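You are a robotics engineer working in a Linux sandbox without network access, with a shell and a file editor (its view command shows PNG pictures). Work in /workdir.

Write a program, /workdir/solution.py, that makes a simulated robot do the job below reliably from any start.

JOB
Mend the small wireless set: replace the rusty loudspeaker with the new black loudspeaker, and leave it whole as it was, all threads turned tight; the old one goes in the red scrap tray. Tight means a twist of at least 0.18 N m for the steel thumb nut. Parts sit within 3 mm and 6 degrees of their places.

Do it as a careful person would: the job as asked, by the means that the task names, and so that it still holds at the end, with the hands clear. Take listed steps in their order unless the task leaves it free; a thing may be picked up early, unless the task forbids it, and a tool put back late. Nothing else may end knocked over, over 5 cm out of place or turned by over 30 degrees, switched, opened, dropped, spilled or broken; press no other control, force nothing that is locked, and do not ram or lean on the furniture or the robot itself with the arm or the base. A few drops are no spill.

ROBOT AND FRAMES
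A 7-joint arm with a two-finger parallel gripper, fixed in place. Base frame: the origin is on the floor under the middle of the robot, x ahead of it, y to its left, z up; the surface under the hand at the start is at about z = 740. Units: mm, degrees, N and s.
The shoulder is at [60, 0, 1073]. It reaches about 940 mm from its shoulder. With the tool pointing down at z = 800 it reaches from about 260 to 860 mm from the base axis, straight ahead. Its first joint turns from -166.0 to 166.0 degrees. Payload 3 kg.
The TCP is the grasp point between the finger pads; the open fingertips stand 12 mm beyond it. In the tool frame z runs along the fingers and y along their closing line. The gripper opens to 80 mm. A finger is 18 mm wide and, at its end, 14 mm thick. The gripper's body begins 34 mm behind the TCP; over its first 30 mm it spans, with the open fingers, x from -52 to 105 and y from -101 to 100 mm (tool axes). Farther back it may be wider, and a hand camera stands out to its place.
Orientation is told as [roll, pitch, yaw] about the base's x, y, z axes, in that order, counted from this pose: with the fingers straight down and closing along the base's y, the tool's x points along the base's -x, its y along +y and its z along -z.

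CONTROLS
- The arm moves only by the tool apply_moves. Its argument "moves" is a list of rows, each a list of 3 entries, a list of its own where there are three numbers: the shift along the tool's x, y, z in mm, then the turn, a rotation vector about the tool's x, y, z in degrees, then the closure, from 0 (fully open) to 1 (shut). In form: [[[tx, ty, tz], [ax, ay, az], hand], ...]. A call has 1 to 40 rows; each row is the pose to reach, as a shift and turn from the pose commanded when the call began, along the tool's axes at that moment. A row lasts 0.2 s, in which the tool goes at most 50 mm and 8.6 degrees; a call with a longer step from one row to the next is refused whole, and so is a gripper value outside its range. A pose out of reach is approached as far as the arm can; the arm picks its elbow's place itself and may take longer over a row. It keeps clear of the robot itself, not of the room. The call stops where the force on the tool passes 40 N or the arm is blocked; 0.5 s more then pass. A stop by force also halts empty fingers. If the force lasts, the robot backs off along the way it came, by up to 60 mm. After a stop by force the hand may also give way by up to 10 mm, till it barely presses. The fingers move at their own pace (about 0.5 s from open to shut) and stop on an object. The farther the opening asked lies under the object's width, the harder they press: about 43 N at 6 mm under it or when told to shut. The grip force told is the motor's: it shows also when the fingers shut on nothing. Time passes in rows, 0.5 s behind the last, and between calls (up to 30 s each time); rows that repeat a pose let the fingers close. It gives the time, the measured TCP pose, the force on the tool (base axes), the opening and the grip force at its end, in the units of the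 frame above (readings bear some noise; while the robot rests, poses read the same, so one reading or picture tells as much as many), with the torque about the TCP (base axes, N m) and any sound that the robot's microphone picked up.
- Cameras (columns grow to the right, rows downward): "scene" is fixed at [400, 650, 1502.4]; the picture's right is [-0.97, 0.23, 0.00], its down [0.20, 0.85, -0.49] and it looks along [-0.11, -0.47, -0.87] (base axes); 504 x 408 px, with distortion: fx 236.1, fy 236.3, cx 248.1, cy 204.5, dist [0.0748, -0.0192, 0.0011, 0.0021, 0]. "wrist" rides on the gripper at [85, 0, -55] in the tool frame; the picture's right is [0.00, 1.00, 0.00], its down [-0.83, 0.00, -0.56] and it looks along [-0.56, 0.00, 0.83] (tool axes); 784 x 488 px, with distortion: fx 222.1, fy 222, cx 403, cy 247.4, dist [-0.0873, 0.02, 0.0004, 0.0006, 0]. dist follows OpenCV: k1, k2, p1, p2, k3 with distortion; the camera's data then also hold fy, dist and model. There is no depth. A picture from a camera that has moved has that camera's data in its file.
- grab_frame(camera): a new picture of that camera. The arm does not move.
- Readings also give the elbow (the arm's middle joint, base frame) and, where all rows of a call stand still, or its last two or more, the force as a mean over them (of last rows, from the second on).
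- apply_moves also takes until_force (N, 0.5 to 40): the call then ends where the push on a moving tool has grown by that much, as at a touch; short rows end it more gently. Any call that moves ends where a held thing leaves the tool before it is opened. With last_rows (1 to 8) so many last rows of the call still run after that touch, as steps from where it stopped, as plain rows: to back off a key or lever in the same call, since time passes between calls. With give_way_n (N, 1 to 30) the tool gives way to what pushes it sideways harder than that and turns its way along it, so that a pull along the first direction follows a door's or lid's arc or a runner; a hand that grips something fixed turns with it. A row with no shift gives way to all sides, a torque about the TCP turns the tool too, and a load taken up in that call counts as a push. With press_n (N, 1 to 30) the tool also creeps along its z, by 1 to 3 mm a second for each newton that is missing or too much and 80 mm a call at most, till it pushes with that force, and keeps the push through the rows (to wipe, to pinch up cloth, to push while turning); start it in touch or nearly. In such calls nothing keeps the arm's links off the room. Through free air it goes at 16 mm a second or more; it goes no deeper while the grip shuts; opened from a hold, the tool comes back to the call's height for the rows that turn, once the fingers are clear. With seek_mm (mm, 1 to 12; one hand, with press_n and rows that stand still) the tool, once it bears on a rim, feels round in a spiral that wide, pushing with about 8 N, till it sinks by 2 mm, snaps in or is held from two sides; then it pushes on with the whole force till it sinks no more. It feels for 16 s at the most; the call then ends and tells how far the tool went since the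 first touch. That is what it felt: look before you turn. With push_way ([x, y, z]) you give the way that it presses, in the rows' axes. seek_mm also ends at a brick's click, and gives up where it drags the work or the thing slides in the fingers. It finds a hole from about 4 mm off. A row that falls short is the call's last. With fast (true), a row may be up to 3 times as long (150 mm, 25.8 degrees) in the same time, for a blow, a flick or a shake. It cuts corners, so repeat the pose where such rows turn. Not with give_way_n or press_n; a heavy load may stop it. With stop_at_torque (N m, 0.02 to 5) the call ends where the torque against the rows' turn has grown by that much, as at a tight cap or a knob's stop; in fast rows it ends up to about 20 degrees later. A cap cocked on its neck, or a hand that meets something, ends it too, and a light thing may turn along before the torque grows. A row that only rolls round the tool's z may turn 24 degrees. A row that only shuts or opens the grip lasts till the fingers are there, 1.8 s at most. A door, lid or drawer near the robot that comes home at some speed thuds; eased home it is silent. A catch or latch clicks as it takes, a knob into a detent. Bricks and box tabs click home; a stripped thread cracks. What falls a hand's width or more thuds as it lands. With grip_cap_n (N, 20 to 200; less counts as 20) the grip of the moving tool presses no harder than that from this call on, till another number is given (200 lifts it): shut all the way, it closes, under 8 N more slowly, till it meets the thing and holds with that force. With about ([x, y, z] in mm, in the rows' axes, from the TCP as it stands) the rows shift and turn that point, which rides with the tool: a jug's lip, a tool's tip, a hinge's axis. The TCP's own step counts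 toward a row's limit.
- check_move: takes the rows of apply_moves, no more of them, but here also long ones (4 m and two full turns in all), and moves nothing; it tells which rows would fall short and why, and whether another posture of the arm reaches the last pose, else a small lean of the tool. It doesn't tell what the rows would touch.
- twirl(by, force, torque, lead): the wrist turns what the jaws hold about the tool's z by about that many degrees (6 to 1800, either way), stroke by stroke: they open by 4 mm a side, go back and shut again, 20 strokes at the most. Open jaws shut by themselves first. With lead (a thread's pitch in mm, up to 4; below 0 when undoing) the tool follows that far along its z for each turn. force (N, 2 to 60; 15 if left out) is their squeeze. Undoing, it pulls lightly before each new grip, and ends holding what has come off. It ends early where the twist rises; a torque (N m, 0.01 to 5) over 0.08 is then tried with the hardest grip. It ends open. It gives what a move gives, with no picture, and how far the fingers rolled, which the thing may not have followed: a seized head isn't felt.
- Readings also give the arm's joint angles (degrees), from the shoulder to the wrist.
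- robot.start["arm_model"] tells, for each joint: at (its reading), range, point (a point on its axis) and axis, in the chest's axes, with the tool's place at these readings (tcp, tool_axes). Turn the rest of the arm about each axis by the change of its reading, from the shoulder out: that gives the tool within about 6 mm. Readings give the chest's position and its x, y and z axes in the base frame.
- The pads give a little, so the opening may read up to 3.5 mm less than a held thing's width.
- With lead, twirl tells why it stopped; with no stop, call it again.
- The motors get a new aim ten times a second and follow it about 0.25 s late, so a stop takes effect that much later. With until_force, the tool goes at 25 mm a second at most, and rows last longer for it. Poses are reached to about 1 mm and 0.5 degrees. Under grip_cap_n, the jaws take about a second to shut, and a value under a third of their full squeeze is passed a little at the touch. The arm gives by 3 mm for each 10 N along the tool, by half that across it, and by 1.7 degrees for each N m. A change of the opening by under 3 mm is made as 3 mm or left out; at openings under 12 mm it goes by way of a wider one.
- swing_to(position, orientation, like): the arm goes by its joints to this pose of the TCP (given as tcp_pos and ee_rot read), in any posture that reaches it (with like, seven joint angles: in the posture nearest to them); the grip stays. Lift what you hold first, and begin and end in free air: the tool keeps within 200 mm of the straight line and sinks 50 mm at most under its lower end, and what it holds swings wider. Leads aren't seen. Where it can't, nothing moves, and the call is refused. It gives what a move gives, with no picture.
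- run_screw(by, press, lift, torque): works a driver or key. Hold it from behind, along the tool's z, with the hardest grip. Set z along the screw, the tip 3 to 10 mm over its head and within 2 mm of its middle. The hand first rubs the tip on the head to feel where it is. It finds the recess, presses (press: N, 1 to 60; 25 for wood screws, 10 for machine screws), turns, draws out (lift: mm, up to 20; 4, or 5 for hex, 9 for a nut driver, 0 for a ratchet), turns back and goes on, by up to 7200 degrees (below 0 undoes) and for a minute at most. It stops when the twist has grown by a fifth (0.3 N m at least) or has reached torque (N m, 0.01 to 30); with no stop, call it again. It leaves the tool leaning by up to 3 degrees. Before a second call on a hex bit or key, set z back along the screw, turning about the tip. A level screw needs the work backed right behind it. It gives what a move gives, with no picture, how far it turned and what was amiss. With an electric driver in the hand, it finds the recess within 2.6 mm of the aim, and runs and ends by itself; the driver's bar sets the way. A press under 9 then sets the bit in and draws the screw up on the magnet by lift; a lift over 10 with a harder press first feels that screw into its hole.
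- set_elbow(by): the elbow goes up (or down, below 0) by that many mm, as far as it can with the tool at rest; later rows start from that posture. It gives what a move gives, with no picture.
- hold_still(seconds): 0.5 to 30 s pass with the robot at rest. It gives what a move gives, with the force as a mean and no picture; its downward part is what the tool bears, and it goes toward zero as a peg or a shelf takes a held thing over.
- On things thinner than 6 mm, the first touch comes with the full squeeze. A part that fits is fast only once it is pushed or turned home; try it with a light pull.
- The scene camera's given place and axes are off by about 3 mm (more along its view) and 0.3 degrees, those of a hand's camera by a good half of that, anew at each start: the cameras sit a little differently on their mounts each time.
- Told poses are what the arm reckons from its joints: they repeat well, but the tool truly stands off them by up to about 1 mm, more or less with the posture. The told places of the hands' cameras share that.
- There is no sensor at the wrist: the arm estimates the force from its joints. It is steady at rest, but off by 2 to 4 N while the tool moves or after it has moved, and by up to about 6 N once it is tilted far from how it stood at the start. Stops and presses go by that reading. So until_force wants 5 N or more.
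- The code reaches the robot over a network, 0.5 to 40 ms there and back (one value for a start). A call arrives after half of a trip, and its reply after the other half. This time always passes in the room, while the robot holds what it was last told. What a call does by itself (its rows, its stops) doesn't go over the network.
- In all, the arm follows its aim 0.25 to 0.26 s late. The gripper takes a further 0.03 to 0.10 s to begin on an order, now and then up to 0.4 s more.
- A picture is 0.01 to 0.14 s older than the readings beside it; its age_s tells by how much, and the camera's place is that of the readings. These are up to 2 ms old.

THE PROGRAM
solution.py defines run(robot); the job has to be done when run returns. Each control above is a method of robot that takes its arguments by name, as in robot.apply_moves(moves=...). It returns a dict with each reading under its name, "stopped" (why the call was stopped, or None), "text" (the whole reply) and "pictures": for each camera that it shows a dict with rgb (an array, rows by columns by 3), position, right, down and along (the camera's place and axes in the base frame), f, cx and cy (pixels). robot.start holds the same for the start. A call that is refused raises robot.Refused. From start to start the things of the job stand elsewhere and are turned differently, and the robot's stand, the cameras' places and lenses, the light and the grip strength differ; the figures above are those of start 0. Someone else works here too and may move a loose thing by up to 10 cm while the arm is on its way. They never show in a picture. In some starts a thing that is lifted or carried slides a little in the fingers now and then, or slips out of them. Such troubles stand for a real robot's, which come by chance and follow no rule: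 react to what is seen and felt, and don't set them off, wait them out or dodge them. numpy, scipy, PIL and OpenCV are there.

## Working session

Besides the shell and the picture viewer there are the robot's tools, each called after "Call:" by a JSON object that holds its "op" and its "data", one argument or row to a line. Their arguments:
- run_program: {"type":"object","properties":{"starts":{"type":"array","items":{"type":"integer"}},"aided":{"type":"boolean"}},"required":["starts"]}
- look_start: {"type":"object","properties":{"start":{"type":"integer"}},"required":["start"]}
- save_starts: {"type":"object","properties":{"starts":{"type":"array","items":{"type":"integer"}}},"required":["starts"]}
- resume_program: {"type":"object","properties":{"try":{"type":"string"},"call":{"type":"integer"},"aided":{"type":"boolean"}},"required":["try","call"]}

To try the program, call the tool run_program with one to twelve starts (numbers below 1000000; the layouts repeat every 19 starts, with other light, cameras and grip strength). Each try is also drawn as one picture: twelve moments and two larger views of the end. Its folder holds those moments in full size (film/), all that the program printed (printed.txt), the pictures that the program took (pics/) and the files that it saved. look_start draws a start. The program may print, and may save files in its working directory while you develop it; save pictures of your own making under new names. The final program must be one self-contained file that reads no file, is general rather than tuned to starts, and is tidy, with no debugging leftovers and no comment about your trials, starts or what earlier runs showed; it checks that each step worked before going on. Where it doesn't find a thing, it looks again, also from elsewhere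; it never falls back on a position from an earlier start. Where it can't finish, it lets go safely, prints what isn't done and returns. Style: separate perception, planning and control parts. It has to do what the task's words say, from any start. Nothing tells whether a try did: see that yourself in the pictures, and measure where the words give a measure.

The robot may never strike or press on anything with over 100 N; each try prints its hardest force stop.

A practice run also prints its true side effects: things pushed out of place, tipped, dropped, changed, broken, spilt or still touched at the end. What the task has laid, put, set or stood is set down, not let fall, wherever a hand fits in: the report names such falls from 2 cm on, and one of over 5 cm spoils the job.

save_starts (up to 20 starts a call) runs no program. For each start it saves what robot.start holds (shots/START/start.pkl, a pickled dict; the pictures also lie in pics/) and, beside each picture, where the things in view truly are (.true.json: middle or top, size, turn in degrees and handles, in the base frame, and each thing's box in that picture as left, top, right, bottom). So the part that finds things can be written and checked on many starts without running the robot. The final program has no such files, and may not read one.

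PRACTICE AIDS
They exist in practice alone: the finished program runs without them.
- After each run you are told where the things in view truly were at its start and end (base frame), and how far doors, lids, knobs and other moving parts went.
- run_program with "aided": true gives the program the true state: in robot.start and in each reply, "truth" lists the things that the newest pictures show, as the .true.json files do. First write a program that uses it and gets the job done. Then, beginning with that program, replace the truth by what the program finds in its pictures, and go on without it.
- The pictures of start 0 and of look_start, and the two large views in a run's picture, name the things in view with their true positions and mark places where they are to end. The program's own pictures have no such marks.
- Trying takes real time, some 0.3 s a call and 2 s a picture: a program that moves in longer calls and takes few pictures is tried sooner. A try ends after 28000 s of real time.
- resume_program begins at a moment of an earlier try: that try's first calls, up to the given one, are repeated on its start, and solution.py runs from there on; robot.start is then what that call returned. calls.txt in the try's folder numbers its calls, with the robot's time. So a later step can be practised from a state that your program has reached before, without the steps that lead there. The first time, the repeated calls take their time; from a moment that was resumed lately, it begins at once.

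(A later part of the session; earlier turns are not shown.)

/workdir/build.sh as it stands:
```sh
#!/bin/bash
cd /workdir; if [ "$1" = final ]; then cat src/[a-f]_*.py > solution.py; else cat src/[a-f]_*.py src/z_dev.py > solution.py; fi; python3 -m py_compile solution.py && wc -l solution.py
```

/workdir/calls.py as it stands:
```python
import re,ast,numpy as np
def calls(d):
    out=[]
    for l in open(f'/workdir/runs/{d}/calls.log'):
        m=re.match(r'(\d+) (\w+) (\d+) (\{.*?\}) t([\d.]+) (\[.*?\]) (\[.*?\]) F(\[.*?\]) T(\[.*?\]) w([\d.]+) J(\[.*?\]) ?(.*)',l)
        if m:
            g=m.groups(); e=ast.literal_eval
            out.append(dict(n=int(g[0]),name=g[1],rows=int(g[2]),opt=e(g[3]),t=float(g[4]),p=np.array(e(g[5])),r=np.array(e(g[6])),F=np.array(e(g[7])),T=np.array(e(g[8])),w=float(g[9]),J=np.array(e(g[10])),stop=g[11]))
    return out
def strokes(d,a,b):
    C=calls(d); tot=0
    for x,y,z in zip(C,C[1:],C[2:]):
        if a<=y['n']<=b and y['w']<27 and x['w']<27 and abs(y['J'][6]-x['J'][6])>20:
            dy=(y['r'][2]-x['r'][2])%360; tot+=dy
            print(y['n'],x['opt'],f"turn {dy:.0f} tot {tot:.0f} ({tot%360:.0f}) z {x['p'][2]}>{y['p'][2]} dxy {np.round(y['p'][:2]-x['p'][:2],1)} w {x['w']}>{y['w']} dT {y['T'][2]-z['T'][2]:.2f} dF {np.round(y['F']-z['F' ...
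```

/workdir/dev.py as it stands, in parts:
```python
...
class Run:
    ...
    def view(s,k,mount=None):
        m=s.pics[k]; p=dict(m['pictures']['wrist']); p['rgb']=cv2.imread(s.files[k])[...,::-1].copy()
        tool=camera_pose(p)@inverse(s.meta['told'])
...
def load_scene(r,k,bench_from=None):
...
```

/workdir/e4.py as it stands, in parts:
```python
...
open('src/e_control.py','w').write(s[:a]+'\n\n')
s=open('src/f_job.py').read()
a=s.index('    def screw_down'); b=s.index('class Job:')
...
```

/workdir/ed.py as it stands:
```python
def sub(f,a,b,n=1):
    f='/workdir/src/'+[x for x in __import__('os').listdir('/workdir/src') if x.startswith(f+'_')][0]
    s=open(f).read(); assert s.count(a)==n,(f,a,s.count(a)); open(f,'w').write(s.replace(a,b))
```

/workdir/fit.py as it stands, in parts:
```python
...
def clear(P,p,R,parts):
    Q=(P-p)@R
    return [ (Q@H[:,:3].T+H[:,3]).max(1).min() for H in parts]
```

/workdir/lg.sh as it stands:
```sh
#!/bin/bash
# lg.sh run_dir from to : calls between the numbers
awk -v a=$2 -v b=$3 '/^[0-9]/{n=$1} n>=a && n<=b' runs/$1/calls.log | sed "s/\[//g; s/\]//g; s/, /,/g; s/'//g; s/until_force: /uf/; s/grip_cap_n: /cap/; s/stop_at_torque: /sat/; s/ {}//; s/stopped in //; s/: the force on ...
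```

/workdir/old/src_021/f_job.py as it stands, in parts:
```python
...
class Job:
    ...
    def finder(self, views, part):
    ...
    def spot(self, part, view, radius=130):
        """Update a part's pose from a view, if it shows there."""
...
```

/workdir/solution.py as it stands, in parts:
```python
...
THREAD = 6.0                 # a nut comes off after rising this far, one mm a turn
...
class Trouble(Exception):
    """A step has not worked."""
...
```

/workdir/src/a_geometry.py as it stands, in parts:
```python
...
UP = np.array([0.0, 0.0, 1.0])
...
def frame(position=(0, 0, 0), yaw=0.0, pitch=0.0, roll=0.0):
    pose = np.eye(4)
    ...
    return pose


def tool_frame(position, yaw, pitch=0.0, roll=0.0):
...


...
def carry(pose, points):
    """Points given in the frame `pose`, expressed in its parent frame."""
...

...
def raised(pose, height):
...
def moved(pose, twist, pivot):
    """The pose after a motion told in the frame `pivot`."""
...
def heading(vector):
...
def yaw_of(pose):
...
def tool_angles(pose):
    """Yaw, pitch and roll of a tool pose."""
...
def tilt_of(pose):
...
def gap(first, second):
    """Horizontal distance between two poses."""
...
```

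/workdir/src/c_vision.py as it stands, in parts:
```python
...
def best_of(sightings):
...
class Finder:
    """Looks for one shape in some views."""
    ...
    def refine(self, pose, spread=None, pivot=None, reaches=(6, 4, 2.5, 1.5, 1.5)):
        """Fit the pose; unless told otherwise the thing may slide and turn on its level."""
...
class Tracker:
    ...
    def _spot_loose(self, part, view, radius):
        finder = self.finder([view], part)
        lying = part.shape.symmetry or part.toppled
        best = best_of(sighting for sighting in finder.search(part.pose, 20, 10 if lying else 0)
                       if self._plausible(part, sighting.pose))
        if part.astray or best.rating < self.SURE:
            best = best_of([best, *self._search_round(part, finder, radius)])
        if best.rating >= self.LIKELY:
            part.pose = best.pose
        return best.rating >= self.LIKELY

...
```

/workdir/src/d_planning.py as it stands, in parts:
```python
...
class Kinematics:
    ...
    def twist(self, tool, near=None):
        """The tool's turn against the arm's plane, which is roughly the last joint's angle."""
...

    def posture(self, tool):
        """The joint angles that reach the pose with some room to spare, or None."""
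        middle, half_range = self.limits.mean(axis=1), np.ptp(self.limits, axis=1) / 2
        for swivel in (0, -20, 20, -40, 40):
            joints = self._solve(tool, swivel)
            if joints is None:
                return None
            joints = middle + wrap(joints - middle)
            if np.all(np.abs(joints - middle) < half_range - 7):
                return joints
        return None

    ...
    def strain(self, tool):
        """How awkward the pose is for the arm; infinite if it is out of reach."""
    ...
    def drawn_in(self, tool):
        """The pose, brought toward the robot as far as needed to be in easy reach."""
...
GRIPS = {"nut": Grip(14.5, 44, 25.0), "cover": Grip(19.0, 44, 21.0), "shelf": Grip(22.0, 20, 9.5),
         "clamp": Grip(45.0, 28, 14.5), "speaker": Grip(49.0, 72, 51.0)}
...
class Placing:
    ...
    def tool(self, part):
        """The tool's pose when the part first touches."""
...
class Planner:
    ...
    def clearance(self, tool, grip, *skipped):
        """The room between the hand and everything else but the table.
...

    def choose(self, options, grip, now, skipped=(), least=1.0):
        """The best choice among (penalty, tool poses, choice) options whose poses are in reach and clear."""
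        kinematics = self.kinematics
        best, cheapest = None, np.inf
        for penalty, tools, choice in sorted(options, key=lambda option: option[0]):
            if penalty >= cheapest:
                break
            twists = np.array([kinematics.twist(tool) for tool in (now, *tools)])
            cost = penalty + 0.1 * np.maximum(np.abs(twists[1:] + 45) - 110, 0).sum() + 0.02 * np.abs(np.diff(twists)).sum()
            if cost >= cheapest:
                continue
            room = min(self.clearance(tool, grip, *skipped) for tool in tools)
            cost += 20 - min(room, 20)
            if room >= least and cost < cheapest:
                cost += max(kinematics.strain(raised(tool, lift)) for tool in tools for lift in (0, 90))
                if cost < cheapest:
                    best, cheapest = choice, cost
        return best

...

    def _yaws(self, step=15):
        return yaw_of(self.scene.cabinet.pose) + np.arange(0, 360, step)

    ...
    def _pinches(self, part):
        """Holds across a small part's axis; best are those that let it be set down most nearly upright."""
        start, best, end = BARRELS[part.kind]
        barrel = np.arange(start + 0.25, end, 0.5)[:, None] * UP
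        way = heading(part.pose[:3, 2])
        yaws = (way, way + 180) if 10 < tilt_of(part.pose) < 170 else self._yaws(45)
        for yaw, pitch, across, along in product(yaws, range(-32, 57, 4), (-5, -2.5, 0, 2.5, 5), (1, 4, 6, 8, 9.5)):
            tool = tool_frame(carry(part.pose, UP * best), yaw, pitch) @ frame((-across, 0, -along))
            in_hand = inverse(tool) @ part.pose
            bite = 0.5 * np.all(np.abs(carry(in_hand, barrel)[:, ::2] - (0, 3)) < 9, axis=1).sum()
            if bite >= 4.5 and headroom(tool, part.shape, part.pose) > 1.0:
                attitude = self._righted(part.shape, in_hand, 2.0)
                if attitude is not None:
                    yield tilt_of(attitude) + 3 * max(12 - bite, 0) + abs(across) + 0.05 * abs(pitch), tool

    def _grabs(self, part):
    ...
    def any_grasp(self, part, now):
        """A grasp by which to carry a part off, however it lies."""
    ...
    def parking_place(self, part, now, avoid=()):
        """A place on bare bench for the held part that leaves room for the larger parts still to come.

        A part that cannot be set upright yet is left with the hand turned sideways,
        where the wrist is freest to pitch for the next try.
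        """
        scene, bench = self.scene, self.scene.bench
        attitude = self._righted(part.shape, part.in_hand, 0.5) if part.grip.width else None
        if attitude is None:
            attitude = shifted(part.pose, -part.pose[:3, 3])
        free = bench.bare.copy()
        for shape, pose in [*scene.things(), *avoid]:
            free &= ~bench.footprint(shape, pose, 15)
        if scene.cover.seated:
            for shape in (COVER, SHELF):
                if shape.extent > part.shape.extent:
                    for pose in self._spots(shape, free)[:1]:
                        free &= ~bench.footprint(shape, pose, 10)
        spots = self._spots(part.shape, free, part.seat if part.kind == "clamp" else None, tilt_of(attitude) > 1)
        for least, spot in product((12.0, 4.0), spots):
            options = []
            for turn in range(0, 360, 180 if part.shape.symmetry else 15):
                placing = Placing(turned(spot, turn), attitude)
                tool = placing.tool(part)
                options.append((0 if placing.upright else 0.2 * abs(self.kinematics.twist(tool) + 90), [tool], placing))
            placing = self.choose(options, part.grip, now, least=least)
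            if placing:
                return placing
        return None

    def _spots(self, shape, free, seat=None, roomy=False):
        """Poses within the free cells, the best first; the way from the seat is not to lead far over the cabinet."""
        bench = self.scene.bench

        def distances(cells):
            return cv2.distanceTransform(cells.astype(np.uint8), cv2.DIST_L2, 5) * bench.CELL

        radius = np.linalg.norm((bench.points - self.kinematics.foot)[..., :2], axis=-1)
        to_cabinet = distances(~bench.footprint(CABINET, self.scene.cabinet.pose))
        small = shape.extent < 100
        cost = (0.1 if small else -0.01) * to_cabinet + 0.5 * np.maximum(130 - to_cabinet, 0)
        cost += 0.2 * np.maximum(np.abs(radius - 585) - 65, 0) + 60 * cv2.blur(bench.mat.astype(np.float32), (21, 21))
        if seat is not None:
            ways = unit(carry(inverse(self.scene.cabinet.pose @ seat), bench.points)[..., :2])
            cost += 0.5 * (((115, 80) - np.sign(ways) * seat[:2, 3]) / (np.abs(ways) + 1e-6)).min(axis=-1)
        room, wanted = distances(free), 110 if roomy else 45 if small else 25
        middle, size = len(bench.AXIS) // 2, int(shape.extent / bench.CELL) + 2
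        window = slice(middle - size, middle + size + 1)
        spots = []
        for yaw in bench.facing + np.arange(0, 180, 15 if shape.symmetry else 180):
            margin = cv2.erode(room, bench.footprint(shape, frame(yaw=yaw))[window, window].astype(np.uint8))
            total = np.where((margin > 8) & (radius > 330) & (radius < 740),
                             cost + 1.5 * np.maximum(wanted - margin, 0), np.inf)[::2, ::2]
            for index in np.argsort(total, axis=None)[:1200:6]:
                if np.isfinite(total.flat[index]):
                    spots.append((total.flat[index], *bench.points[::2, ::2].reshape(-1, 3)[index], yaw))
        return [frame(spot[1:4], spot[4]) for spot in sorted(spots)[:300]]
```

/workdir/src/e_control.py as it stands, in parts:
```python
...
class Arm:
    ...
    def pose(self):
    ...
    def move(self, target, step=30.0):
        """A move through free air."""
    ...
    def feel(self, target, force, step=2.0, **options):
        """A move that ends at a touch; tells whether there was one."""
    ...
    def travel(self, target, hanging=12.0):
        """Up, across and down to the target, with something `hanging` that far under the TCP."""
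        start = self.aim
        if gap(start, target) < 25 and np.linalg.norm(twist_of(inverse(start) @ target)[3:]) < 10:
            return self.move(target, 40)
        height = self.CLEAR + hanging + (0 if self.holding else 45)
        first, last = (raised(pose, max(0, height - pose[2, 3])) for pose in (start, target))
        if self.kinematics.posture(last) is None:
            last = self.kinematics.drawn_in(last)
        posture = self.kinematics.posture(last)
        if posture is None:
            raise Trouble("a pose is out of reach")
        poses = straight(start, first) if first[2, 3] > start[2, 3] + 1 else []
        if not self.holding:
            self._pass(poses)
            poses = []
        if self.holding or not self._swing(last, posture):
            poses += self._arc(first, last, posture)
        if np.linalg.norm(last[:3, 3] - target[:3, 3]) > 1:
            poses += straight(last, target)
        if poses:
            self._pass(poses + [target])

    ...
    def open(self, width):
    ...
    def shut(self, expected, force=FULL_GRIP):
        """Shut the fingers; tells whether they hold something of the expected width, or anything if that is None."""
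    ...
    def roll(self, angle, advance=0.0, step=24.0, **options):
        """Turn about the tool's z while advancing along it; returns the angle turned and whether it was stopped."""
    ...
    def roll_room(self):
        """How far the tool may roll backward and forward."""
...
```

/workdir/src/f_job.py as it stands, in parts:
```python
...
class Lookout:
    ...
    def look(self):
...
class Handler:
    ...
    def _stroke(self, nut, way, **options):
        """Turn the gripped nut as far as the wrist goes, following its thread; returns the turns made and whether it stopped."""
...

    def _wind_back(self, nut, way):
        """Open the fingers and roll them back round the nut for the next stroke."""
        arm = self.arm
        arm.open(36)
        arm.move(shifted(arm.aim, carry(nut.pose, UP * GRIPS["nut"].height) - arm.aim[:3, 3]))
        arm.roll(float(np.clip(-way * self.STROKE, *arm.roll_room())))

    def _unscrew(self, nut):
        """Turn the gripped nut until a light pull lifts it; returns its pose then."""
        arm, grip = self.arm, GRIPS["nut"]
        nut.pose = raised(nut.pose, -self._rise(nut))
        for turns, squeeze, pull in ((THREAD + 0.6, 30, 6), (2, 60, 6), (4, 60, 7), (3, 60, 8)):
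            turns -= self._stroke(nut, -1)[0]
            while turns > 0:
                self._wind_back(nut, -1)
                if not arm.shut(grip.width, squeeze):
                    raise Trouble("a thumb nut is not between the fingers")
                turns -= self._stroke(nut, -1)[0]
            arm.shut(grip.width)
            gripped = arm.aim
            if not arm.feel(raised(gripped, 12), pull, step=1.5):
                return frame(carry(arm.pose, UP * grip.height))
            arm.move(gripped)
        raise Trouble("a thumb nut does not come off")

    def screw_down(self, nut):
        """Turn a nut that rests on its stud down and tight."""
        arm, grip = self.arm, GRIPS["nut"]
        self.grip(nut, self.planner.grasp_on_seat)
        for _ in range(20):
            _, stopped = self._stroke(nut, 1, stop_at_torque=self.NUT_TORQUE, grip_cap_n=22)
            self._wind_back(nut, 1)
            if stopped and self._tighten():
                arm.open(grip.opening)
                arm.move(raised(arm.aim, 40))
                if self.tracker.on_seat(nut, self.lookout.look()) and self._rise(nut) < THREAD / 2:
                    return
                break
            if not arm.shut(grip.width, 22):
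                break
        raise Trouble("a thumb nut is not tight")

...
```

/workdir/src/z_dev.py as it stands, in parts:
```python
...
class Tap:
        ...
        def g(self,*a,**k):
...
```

View /workdir/v/a.png

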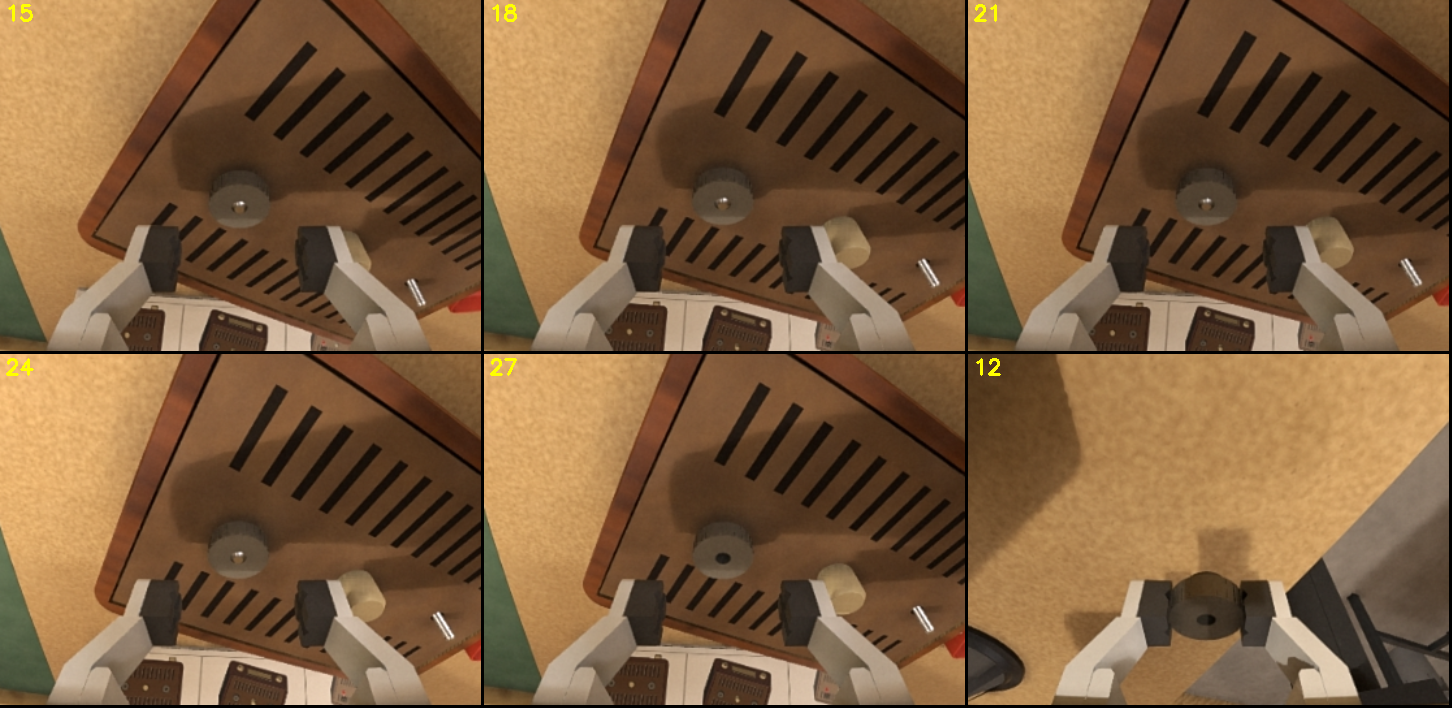

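```bash
cd /workdir && cat > t9.py <<'EOF'
from calls import *
import glob,pickle,sys
for d in sorted(glob.glob('runs/02[6-9]_*')):
    d=d.split('/')[1]
    try: C=calls(d); m=pickle.load(open(f'runs/{d}/meta.pkl','rb'))
    except Exception as e: continue
    ff=[p['finger_force'] for p in m['pics'] if 24<p['grip_width']<26]
    out=[]; cur=None
    for x,y,z in zip(C,C[1:],C[2:]):
        if y['w']<27 and 23<x['w']<27 and y['J'][6]-x['J'][6]<-15 and y['name']=='apply' and abs(y['p'][2]-x['p'][2])<2.5 and y['p'][2]>850 and not y['opt']:
            if cur is None or y['n']-cur[-1][0]>12: cur=[]; out.append(cur)
            cur.append((y['n'],y['T'][2]-z['T'][2],x['w'],y['w']))
    print(d,'grip %.0f'%(np.median(ff) if ff else 0),' | '.join(f"n={len(c)} dT0={c[0][1]:.2f} w={c[0][2]}>{c[0][3]} rest={np.mean([k[1] for k in c[1:]]):.2f}" for c in out if len(c)>3))
EOF
python3 t9.py; python3 -c "
from calls import *
strokes('029_start7',30,163)" | sed 's/  */ /g'
```

```text
026_start21 grip 33 
026_start43 grip 43 
026_start7 grip 43 
027_start21 grip 33 
027_start48 grip 33 
027_start7 grip 43 
028_start1 grip 38 n=10 dT0=0.01 w=24.8>24.8 rest=0.01 | n=10 dT0=-0.04 w=24.5>24.5 rest=0.01
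028_start10 grip 39 n=10 dT0=-0.03 w=24.6>24.4 rest=-0.01 | n=10 dT0=0.06 w=25.2>25.2 rest=0.01
028_start11 grip 40 n=10 dT0=-0.02 w=25.1>25.1 rest=-0.00 | n=10 dT0=0.01 w=25.2>25.1 rest=-0.04
028_start12 grip 33 n=9 dT0=0.02 w=25.2>25.2 rest=0.01 | n=10 dT0=0.09 w=24.7>24.7 rest=-0.01
028_start13 grip 37 n=10 dT0=0.03 w=24.3>24.3 rest=0.01 | n=9 dT0=-0.03 w=24.7>24.3 rest=-0.01
028_start16 grip 32 n=10 dT0=0.02 w=25.0>24.6 rest=0.01 | n=10 dT0=-0.05 w=25.0>25.0 rest=0.02
028_start2 grip 43 n=10 dT0=-0.01 w=24.8>24.8 rest=0.00 | n=10 dT0=-0.05 w=24.6>24.6 rest=0.01
028_start4 grip 34 n=10 dT0=0.03 w=24.8>24.7 rest=0.01 | n=10 dT0=0.01 w=25.2>25.0 rest=0.01
028_start5 grip 44 n=10 dT0=0.08 w=24.5>24.5 rest=0.00 | n=10 dT0=0.01 w=24.8>24.5 rest=0.00
028_start6 grip 42 n=10 dT0=0.07 w=24.4>24.4 rest=-0.03 | n=10 dT0=-0.04 w=24.9>24.9 rest=0.01
028_start8 grip 33 n=10 dT0=0.12 w=25.0>25.0 rest=-0.01 | n=10 dT0=-0.01 w=25.0>25.0 rest=-0.00
028_start9 grip 33 n=10 dT0=0.02 w=25.1>25.1 rest=0.02 | n=14 dT0=0.04 w=24.5>24.5 rest=-0.03
029_start10 grip 39 n=10 dT0=0.05 w=24.6>24.6 rest=0.02 | n=10 dT0=0.04 w=25.0>25.0 rest=-0.03
029_start15 grip 34 n=10 dT0=0.10 w=24.7>24.7 rest=0.01 | n=10 dT0=-0.05 w=25.0>25.0 rest=0.01
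029_start16 grip 32 n=10 dT0=0.13 w=25.0>24.6 rest=-0.01 | n=10 dT0=0.09 w=25.0>25.0 rest=-0.00
029_start17 grip 36 n=10 dT0=-0.05 w=24.8>24.8 rest=0.02 | n=10 dT0=0.05 w=24.8>24.8 rest=0.01
029_start18 grip 44 n=10 dT0=-0.02 w=24.8>24.8 rest=-0.00 | n=10 dT0=-0.01 w=24.4>24.4 rest=0.02
029_start4 grip 35 n=10 dT0=0.02 w=24.8>24.7 rest=0.01 | n=10 dT0=0.02 w=25.2>25.2 rest=-0.00
029_start5 grip 44 n=10 dT0=0.02 w=24.6>24.6 rest=0.01 | n=14 dT0=-0.36 w=24.8>24.6 rest=-0.03 | n=25 dT0=-0.03 w=24.6>24.8 rest=-0.20 | n=26 dT0=-0.44 w=24.6>24.6 rest=-0.11 | n=25 dT0=-0.27 w=24.9>25.0 rest=-0.13 | n=10 dT0=-0.03 w=24.8>24.8 rest=0.00
029_start6 grip 42 n=10 dT0=0.02 w=24.4>24.4 rest=-0.02 | n=10 dT0=-0.08 w=24.9>24.9 rest=0.01
029_start7 grip 43 n=26 dT0=-0.01 w=24.5>24.5 rest=-0.03 | n=9 dT0=0.00 w=25.0>24.8 rest=0.02
029_start8 grip 33 n=10 dT0=-0.08 w=25.0>25.0 rest=-0.00 | n=10 dT0=0.02 w=24.8>24.8 rest=0.01
029_start9 grip 33 n=10 dT0=-0.04 w=25.1>25.1 rest=-0.02 | n=10 dT0=-0.01 w=24.5>24.5 rest=0.03
37 {'grip_cap_n': 200} turn 148 tot 148 (148) z 854.3>854.6 dxy [0.4 1.3] w 24.5>24.5 dT -0.01 dF [ 4. 4.5 -0.3]
42 {'grip_cap_n': 30} turn 278 tot 426 (66) z 854.3>855.5 dxy [-1.5 0.5] w 25.0>25.0 dT 0.02 dF [-2.9 0.3 -0.1]
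47 {'grip_cap_n': 30} turn 279 tot 705 (345) z 855.3>855.9 dxy [-0.4 0.8] w 24.8>24.8 dT 0.02 dF [-4.9 0.2 -0.1]
52 {'grip_cap_n': 30} turn 278 tot 983 (263) z 855.6>856.4 dxy [-0.9 0.5] w 25.0>24.8 dT 0.04 dF [-4.1 1. -0.8]
57 {'grip_cap_n': 30} turn 279 tot 1262 (182) z 856.3>857.2 dxy [-1. 1.5] w 25.0>24.8 dT 0.04 dF [-3.5 -0.2 0.5]
62 {'grip_cap_n': 30} turn 280 tot 1542 (102) z 857.7>858.5 dxy [-1.1 0.7] w 25.0>25.0 dT 0.02 dF [-3.8 1.5 0.4]
67 {'grip_cap_n': 30} turn 278 tot 1820 (20) z 858.0>858.9 dxy [-1.4 0.6] w 25.0>25.0 dT 0.02 dF [-3.3 0.8 -0.5]
72 {'grip_cap_n': 30} turn 278 tot 2099 (299) z 859.4>860.4 dxy [-1. 0.7] w 24.8>24.5 dT 0.07 dF [-3.7 2.3 -0.7]
77 {'grip_cap_n': 30} turn 280 tot 2378 (218) z 860.4>860.4 dxy [-0.5 0.5] w 25.0>24.5 dT -0.01 dF [-2.5 1.9 0.1]
82 {'grip_cap_n': 30} turn 279 tot 2657 (137) z 859.9>860.1 dxy [-1.1 0.6] w 25.0>25.0 dT 0.01 dF [ 0.3 -0.1 0. ]
91 {'grip_cap_n': 60} turn 274 tot 2931 (51) z 860.2>860.9 dxy [-0.6 2.1] w 25.0>25.0 dT -0.05 dF [-2.2 3.1 0.4]
96 {'grip_cap_n': 60} turn 279 tot 3210 (330) z 860.2>861.0 dxy [-0.5 2.1] w 25.0>25.0 dT -0.09 dF [-1.7 3.9 0.9]
101 {'grip_cap_n': 60} turn 279 tot 3489 (249) z 860.5>861.2 dxy [-0.8 2.6] w 25.0>25.0 dT 0.02 dF [ 0.4 0.3 -0.4]
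110 {'grip_cap_n': 60} turn 273 tot 3763 (163) z 859.7>859.8 dxy [-2.1 0.9] w 24.5>24.5 dT 0.04 dF [-9. 1. 0.5]
115 {'grip_cap_n': 60} turn 278 tot 4041 (81) z 860.2>860.3 dxy [-2.3 1.3] w 24.5>24.5 dT 0.01 dF [-8.3 2.6 1.7]
120 {'grip_cap_n': 60} turn 279 tot 4319 (359) z 860.1>860.0 dxy [-2.5 1.5] w 25.0>25.0 dT -0.06 dF [-9.2 2.7 0.6]
125 {'grip_cap_n': 60} turn 278 tot 4597 (277) z 860.3>860.6 dxy [-3.9 1.4] w 25.0>24.8 dT -0.01 dF [-10.4 0. 1.2]
130 {'grip_cap_n': 60} turn 280 tot 4877 (197) z 860.3>860.5 dxy [-3.4 1.5] w 24.5>24.5 dT 0.03 dF [-9.9 -0.3 1. ]
135 {'grip_cap_n': 60} turn 279 tot 5155 (115) z 860.4>860.2 dxy [-3.6 1.5] w 24.8>24.5 dT -0.01 dF [-0.8 -0.6 0.8]
144 {'grip_cap_n': 60} turn 274 tot 5429 (29) z 860.8>861.5 dxy [-0.5 0.9] w 24.5>24.5 dT -0.23 dF [-1.7 1.3 2.9]
149 {'grip_cap_n': 60} turn 278 tot 5707 (307) z 861.4>861.5 dxy [0.2 1.1] w 25.0>24.5 dT -0.17 dF [-0.3 1.1 1.4]
154 {'grip_cap_n': 60} turn 279 tot 5986 (226) z 861.6>861.8 dxy [-0.1 0.8] w 25.0>24.5 dT 0.05 dF [-0.5 2.5 1.9]
159 {'grip_cap_n': 60} turn 278 tot 6265 (145) z 861.0>861.6 dxy [0. 0.9] w 24.8>24.5 dT 0.00 dF [ 0. -0.4 -0.1]
```

```bash
cd /workdir && n=$(grep tighten runs/029_start5/steps.log | head -1 | sed 's/\[\([0-9]*\).*/\1/'); ./lg.sh 029_start5 $((n-12)) $((n+3)) 170; ./lg.sh 028_start5 98 108 150;  ./lg.sh 029_start5 177 188 150; grep -n -i "nut" runs/029_start5/printed.txt | head
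```

```text
985 apply 1 t1575.0 744.4,285.3,857.4 0.0,0.1,-68.6 F1.1,0.0,-0.6 T-0.06,0.09,0.06 w35.8 J39,52,-23,76,21,57,81 
986 apply 2 t1575.9 744.3,285.3,857.3 0.0,0.1,-68.6 F1.2,-0.1,-0.6 T-0.02,0.09,0.04 w35.8 J39,52,-23,76,21,57,81 
987 apply 12 t1578.8 744.4,284.8,856.7 0.1,0.2,-154.5 F0.3,0.7,-1.4 T-0.2,-0.01,-0.16 w35.8 J4,52,26,76,-24,57,-171 
988 apply 1 {cap22} t1580.2 744.1,285.4,857.5 0.0,0.1,-154.7 F0.4,1.3,-1.1 T-0.2,-0.02,-0.16 w25.0 J4,52,26,76,-24,57,-171 
989 apply 12 {sat0.28,cap22} t1582.5 744.0,285.2,857.0 -0.1,0.1,68.2 F0.9,0.3,-0.4 T-0.09,0.07,0.02 w24.8 J22,49,1,76,-1,55,-45 row 7: the torque grew by the amount asked
990 apply 1 t1583.3 744.0,285.2,857.0 -0.1,0.1,68.2 F0.1,0.6,-0.4 T-0.11,0.06,-0.01 w35.8 J22,49,1,76,-1,55,-45 
991 apply 2 t1584.2 744.0,285.2,857.0 -0.1,0.1,68.2 F0.1,0.6,-0.5 T-0.13,0.04,0.01 w35.8 J22,49,1,76,-1,55,-45 
992 apply 7 t1586.1 744.0,284.7,857.0 -0.1,-0.2,-143.3 F-0.7,1.3,-1.5 T-0.17,-0.18,0.0 w35.8 J3,53,28,75,-26,58,-182 
993 apply 1 {cap200} t1587.3 743.8,285.1,856.9 -0.1,-0.2,-143.4 F-1.9,1.8,-1.4 T-0.2,-0.22,0.08 w24.6 J3,53,28,75,-26,58,-181 
994 apply 5 t1588.8 743.8,285.2,856.8 -0.2,-0.2,-173.6 F0.5,2.2,-1.3 T-0.21,-0.06,-0.18 w24.6 J6,52,23,76,-21,57,-153 
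995 apply 1 t1589.7 743.9,285.2,856.9 -0.2,-0.2,-173.6 F0.3,2.1,-1.2 T-0.21,-0.07,-0.13 w31.6 J6,52,23,76,-21,57,-153 
996 apply 1 {cap200} t1590.6 743.9,285.2,856.9 -0.2,-0.2,-173.6 F0.3,2.1,-1.1 T-0.22,-0.1,-0.14 w24.6 J6,52,23,76,-21,57,-153 
997 apply 8 {sat0.28} t1593.6 743.9,285.4,856.7 -0.1,-0.1,138.5 F0.4,-0.2,0.4 T0.04,-0.02,0.03 w24.6 J13,50,14,76,-12,55,-110 
 # tighten False
998 apply 1 {cap22} t1594.3 743.9,285.4,856.7 -0.1,-0.1,138.5 F1.0,0.4,0.3 T0.06,-0.04,0.01 w24.8 J13,50,14,76,-12,55,-110 
999 apply 9 {sat0.28,cap22} t1596.6 744.1,284.8,855.9 0.1,0.3,-74.5 F-0.5,1.1,-0.9 T-0.22,-0.1,-0.07 w24.8 J39,52,-23,76,22,57,86 
1000 apply 1 t1597.5 744.2,284.7,856.0 0.1,0.3,-73.9 F0.5,0.6,-0.9 T-0.15,-0.03,-0.05 w35.8 J39,52,-23,76,22,57,86 
98 grab_ 0 t167.2 793.6,165.9,884.3 -0.1,0.1,57.7 F-0.4,-0.3,-1.8 T-0.02,-0.19,-0.11 w44.1 J12,49,1,72,-1,59,-45 
 # cab True 0.99/10 768.72 233.05 -69.24 err1.2 0.5 0. dyaw-
 # seat thumb nut True 0.83/3 -0.11 0.17 0.73 0. 0. 0. err 0.3 -0.1 0.2 dyaw0.0 tilt0.0/0
99 apply 6 {uf9} t169.2 794.6,165.4,864.7 -0.1,0.1,57.7 F1.9,0.3,0.1 T-0.19,0.17,-0.17 w44.1 J12,51,1,72,-1,57,-45 
100 apply 6 {uf9} t171.0 793.9,166.3,855.1 -0.1,0.1,57.7 F-0.1,1.0,0.3 T-0.22,0.01,0.01 w44.1 J12,52,1,72,-1,56,-44 
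101 apply 1 {cap200} t172.4 793.9,166.4,855.9 0.0,0.1,58.0 F0.8,0.8,0.1 T-0.3,-0.16,0.04 w24.8 J12,52,1,72,-1,57,-45 
102 apply 7 t174.3 794.1,166.8,856.4 0.0,0.1,-153.8 F0.3,0.2,-1.3 T-0.1,0.08,-0.15 w24.5 J-5,55,27,71,-25,60,-182 
103 apply 1 t175.2 794.1,166.8,856.4 0.0,0.1,-153.8 F0.3,0.5,-1.6 T-0.1,0.08,-0.16 w36.5 J-5,55,27,71,-25,60,-182 
104 apply 2 t176.2 794.1,167.0,855.3 0.0,0.1,-153.8 F0.3,1.2,-1.6 T-0.18,0.02,-0.11 w36.5 J-5,55,27,71,-25,59,-182 
105 apply 12 t179.1 794.6,166.9,855.1 -0.1,0.3,-79.3 F0.3,-0.1,-1.7 T-0.18,0.13,-0.18 w36.5 J27,54,-21,71,20,59,82 
106 apply 1 {cap30} t181.7 794.1,166.5,854.8 -0.1,0.3,-78.7 F-0.8,0.6,-1.3 T-0.21,-0.05,-0.16 w25.3 J27,54,-21,71,20,59,82 
107 apply 12 t184.6 793.6,166.7,856.0 0.1,0.2,-163.6 F-1.1,0.9,-1.5 T-0.01,-0.06,-0.03 w25.3 J-4,54,25,72,-24,59,-172 
108 apply 1 t186.3 793.5,166.7,855.9 0.1,0.1,-163.7 F-0.5,1.1,-1.2 T-0.09,-0.09,-0.04 w36.3 J-4,54,25,72,-24,59,-172 
177 grab_ 0 t302.6 815.1,163.2,885.6 -0.2,-0.1,56.9 F1.4,0.5,-0.4 T-0.16,0.12,-0.03 w44.0 J12,54,1,63,-1,63,-44 
 # cab True 0.99/10 780.85 225.93 -61.2 err0.7 0.5 0. dyaw-
 # seat thumb nut True 0.85/3 -0.12 0.19 1.27 0. 0. 0. err0.6 1. 0.8 dyaw0.0 tilt0.0/0
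178 apply 6 {uf9} t304.7 815.5,162.7,865.3 -0.2,-0.1,56.9 F1.2,0.5,-0.8 T-0.14,0.11,-0.1 w44.0 J12,56,1,63,-1,61,-44 
179 apply 6 {uf9} t306.4 815.4,163.4,856.2 0.2,0.1,57.4 F0.5,0.2,0.1 T-0.11,0.04,-0.07 w44.0 J11,57,1,62,-1,61,-45 
180 apply 1 {cap200} t307.8 815.2,163.5,856.0 0.2,0.1,57.6 F1.6,0.2,-0.4 T-0.08,0.18,-0.03 w24.6 J11,57,1,62,-1,61,-45 
181 apply 7 t309.8 815.5,163.7,856.5 -0.1,-0.1,-154.7 F-0.9,0.4,-1.9 T-0.2,-0.1,-0.19 w24.8 J-3,60,25,61,-24,64,-183 
182 apply 1 t310.7 815.6,163.7,856.6 -0.1,-0.1,-154.7 F-0.3,0.3,-2.2 T-0.13,-0.12,-0.16 w35.8 J-3,60,25,61,-24,64,-183 
183 apply 2 t311.6 815.7,163.7,855.5 -0.1,-0.1,-154.7 F0.0,0.4,-1.2 T-0.12,-0.06,-0.14 w35.8 J-3,60,25,61,-24,64,-183 
184 apply 12 t314.5 815.9,162.9,855.4 0.0,0.1,-81.4 F0.9,0.0,-0.6 T0.09,0.07,-0.14 w35.8 J25,59,-21,62,20,62,85 
185 apply 1 {cap30} t315.7 815.5,163.2,855.5 0.1,0.1,-81.0 F0.5,0.5,-1.0 T0.02,0.03,-0.22 w24.8 J25,59,-21,62,20,62,85 
186 apply 12 t318.6 815.9,163.8,856.3 -0.1,0.0,-163.0 F0.5,-0.5,-2.1 T-0.06,0.03,-0.24 w25.3 J-2,59,23,62,-22,63,-176 
187 apply 1 t319.3 815.3,163.0,856.5 -0.1,0.0,-163.0 F0.2,-0.4,-1.4 T-0.04,0.04,-0.05 w36.3 J-2,59,23,62,-22,63,-176 
188 apply 2 t320.2 815.3,163.0,856.5 -0.1,0.0,-163.0 F0.4,-0.3,-1.3 T-0.04,0.04,-0.04 w36.3 J-2,59,23,62,-22,63,-176 
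2:[301 t509 p18] !TROUBLE a thumb nut does not come off [816.1, 162.9, 861.0]
3:[441 t741 p21] !TROUBLE a thumb nut does not come off [815.8, 161.4, 861.3]
4:[581 t981 p24] !TROUBLE a thumb nut does not come off [815.3, 160.6, 862.0]
```

```bash
cd /workdir && python3 - <<'EOF'
from ed import sub
s=open('src/f_job.py').read()
a=s.index('    def _wind_back(self, nut, way):'); b=s.index('    def screw_down(self, nut):')
s=s[:a]+'''    def _wind_back(self, nut, way):
        """Open the fingers, roll them back for the next stroke and centre them on the nut anew."""
        arm = self.arm
        arm.open(38)
        arm.roll(float(np.clip(-way * self.STROKE, *arm.roll_room())))
        self.tracker.spot(nut, self.lookout.look())
        target = tool_frame(carry(nut.pose, UP * GRIPS["nut"].height), tool_angles(arm.aim)[0])
        if gap(target, arm.aim) > 8:
            raise Trouble("the cabinet has moved under the hand")
        arm.move(target)

    def _unscrew(self, nut):
        """Turn the gripped nut until a light pull lifts it; returns its pose then."""
        arm, grip = self.arm, GRIPS["nut"]
        turns = 0.0
        while turns < 4 * THREAD:
            turns += self._stroke(nut, -1)[0]
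            if turns > THREAD and self._comes_up():
                return frame(carry(arm.pose, UP * grip.height))
            self._wind_back(nut, -1)
            if not arm.shut(grip.width):
                raise Trouble("a thumb nut is not between the fingers")
        raise Trouble("a thumb nut does not come off")

    def _comes_up(self):
        """Pull lightly, and twice: the first pull may end merely because a side load eases."""
        return not all(self.arm.feel(raised(self.arm.aim, 12), 6, step=1.5) for _ in range(2))

'''+s[b:]
open('src/f_job.py','w').write(s)

sub('d','''    def posture(self, tool):
        """The joint angles that reach the pose with some room to spare, or None."""''','''    def posture(self, tool, spare=7.0):
        """The joint angles that reach the pose with some room to spare at their limits, or None."""''')
sub('d','half_range - 7)','half_range - spare)')
sub('e','''        if self.kinematics.posture(last) is None:
            last = self.kinematics.drawn_in(last)
        posture = self.kinematics.posture(last)
        if posture is None:
            raise Trouble("a pose is out of reach")
''','''        posture = self.kinematics.posture(last)
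        if posture is None:
            last = self.kinematics.drawn_in(last)
            posture = self.kinematics.posture(last, spare=-np.inf)
''')
sub('d','''    def choose(self, options, grip, now, skipped=(), least=1.0):
        """The best choice among (penalty, tool poses, choice) options whose poses are in reach and clear."""''','''    def choose(self, options, grip, now, skipped=(), least=1.0, strain=100.0):
        """The best choice among (penalty, tool poses, choice) options with the `least` room and no more `strain`."""''')
sub('d','''                cost += max(kinematics.strain(raised(tool, lift)) for tool in tools for lift in (0, 90))
                if cost < cheapest:
                    best, cheapest = choice, cost
''','''                worst = max(kinematics.strain(raised(tool, lift)) for tool in tools for lift in (0, 90))
                if worst <= strain and cost + worst < cheapest:
                    best, cheapest = choice, cost + worst
''')
sub('d','for least, spot in product((12.0, 4.0), spots):','for (least, strain), spot in product(((12.0, 2.0), (4.0, 100.0)), spots):')
sub('d','placing = self.choose(options, part.grip, now, least=least)','placing = self.choose(options, part.grip, now, least=least, strain=strain)')
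sub('d','''        cost = (0.1 if small else -0.01) * to_cabinet + 0.5 * np.maximum(130 - to_cabinet, 0)''','''        cost = (0.1 if small else -0.01) * to_cabinet + 0.5 * np.maximum(130 - to_cabinet, 0)
        cost += 0.25 * small * np.maximum(165 - to_cabinet, 0)''')
sub('d','''        way = heading(part.pose[:3, 2])
        yaws = (way, way + 180) if 10 < tilt_of(part.pose) < 170 else self._yaws(45)
        for yaw, pitch, across, along in product(yaws, range(-32, 57, 4), (-5, -2.5, 0, 2.5, 5), (1, 4, 6, 8, 9.5)):
''','''        way, lying = heading(part.pose[:3, 2]), 10 < tilt_of(part.pose) < 170
        yaws, turns = ((way, way + 180), (0,)) if lying else (self._yaws()[:1], range(0, 360, 30))
        for yaw, pitch, across, along in product(yaws, range(-32, 57, 4), (-5, -2.5, 0, 2.5, 5), (1, 4, 6, 8, 9.5)):
''')
sub('d','''                    yield tilt_of(attitude) + 3 * max(12 - bite, 0) + abs(across) + 0.05 * abs(pitch), tool
''','''                    penalty = tilt_of(attitude) + 3 * max(12 - bite, 0) + abs(across)
                    penalty += (0.05 if part.toppled else 0.4) * abs(pitch)
                    for turn in turns:
                        yield penalty, moved(tool, (0, 0, 0, 0, 0, turn), frame(part.pose[:3, 3]))
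''')
sub('d','''    def _yaws(self, step=15):
        return yaw_of(self.scene.cabinet.pose) + np.arange(0, 360, step)''','''    def _yaws(self):
        return yaw_of(self.scene.cabinet.pose) + np.arange(0, 360, 15)''')
sub('c','''        if part.astray or best.rating < self.SURE:
            best =''','''        if not part.astray and best.rating < self.SURE:
            shaded = Finder([view], part.shape, None, finder.others).refine(part.pose)     # colours fail in shadow
            best = best_of([best, shaded]) if gap(shaded.pose, part.pose) < 4 else best
        if part.astray or best.rating < self.SURE:
            best =''')
EOF
./build.sh; grep -n "TROUBLE\|lower\|PARK\|TAKE\|FIT" runs/029_start8/steps.log | cut -c1-140 | sed -n 1,30p; grep -n "loose thumb\|reach again" runs/029_start18/steps.log | cut -c1-150 | head -14
```

```text
2238 solution.py
7:[28 t38 p8] TAKE thumb nut
13:[86 t143 p11] PARK 
15:[90 t152 p12]  lower True [560. 500. 740.] tilt 0 dz 0.5
18:[93 t154 p13] TAKE thumb nut
24:[151 t249 p16] PARK 
26:[156 t262 p17]  lower True [460. 440. 740.] tilt 0 dz 0.9
29:[159 t265 p18] TAKE back cover
35:[169 t278 p21] PARK 
37:[173 t288 p22]  lower True [660. -10. 740.] tilt 0 dz 1.0
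41:[181 t297 p24] TAKE shelf
47:[192 t314 p27] PARK 
48:[192 t314 p27] !TROUBLE a pose is out of reach [548.9, 225.2, 892.5]
50:[193 t316 p27] PARK 
51:[193 t316 p27] !TROUBLE a pose is out of reach [548.7, 225.0, 911.0]
53:[193 t316 p27] PARK 
54:[193 t316 p27] !TROUBLE a pose is out of reach [548.7, 225.0, 911.0]
56:[193 t316 p27] PARK 
57:[193 t316 p27] !TROUBLE a pose is out of reach [548.7, 225.0, 911.0]
59:[193 t316 p27] PARK 
60:[193 t316 p27] !TROUBLE a pose is out of reach [548.7, 225.0, 911.0]
62:[193 t316 p27] PARK 
63:[193 t316 p27] !TROUBLE a pose is out of reach [548.7, 225.0, 911.0]
16:[93 t156 p13]  loose thumb nut True 0.87/5 [471.15 340.63 740.  ] err[ 0.2 -0.4  0.5] dyaw0.0 tilt0.0/0
27:[158 t266 p18]  loose thumb nut True 0.90/5 [521.64 450.77 740.  ] err[ 0.6 -0.2  0.5] dyaw0.0 tilt0.0/0
94:[266 t433 p48] !reach again new loudspeaker [384. 463. 740.]
176:[454 t662 p82]  loose thumb nut True 0.88/5 [471.92 340.93 740.  ] err[ 0.9 -0.1  0.5] dyaw0.0 tilt0.0/0
177:[456 t663 p83]  loose thumb nut True 0.73/25 [544.43 301.19 740.  ] err[0.4 0.2 0.5] dyaw0.0 tilt0.0/0
178:[456 t663 p83] !reach again thumb nut [544. 301. 740.]
184:[462 t678 p84]  loose thumb nut True 0.81/45 [544.58 300.31 740.  ] err[ 0.6 -0.7  0.5] dyaw0.0 tilt0.0/0
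189:[466 t706 p85]  loose thumb nut True 0.73/45 [544.46 300.97 740.  ] err[ 0.5 -0.   0.5] dyaw0.0 tilt0.0/0
191:[468 t715 p86]  loose thumb nut False 0.24/45 [544.46 300.97 740.  ] err[ 0.5 -0.   0.5] dyaw0.0 tilt0.0/0
195:[472 t727 p87]  loose thumb nut True 0.80/45 [544.56 300.44 740.  ] err[ 0.6 -0.6  0.5] dyaw0.0 tilt0.0/0
196:[472 t727 p87] !reach again thumb nut [545. 300. 740.]
198:[476 t754 p88]  loose thumb nut True 0.77/45 [544.85 300.95 740.  ] err[ 0.8 -0.1  0.5] dyaw0.0 tilt0.0/0
200:[478 t762 p89]  loose thumb nut False 0.30/45 [544.85 300.95 740.  ] err[ 0.8 -0.1  0.5] dyaw0.0 tilt0.0/0
204:[482 t775 p90]  loose thumb nut True 0.78/45 [544.39 300.41 740.  ] err[ 0.4 -0.6  0.5] dyaw0.0 tilt0.0/0
```

```bash
cd /workdir && python3 - <<'EOF'
from ed import sub
sub('c','''        if not part.astray and best.rating < self.SURE:
            shaded''','''        if best.rating < self.SURE:
            shaded''')
EOF
cat > t10.py <<'EOF'
from dev import *
r=Run(29,18); sc,t,pl=load_scene(r,86)
nut=[p for p in sc.parts if p.kind=='nut' and not p.seated and abs(p.pose[0,3]-544)<5][0]
v=r.view(86); print(t.spot(nut,v),nut.pose[:3,3])
t0=time.time(); g=pl.any_grasp(nut,v.tool); print(time.time()-t0,tool_angles(g.tool),g.tool[:3,3],pl.clearance(g.tool,g.grip,nut))
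r=Run(29,8); sc,t,pl=load_scene(r,27); v=r.view(27); p=sc.held; p.grip=GRIPS[p.kind]
t0=time.time(); P=pl.parking_place(p,v.tool); print(time.time()-t0,P.spot[:3,3],pl.kinematics.twist(P.tool(p)),pl.kinematics.posture(P.tool(p)))
EOF
python3 t10.py
```

```text
True [544.58 300.86 740.  ]
10.06485915184021 [-13.1 -20.   -0. ] [541.92 301.48 756.52] 13.997017070671859
0.17597341537475586 [ 80. 550. 740.] -42.51284734594728 [ 87.91  32.92   0.   124.68  -0.29  22.72 -42.24]
```

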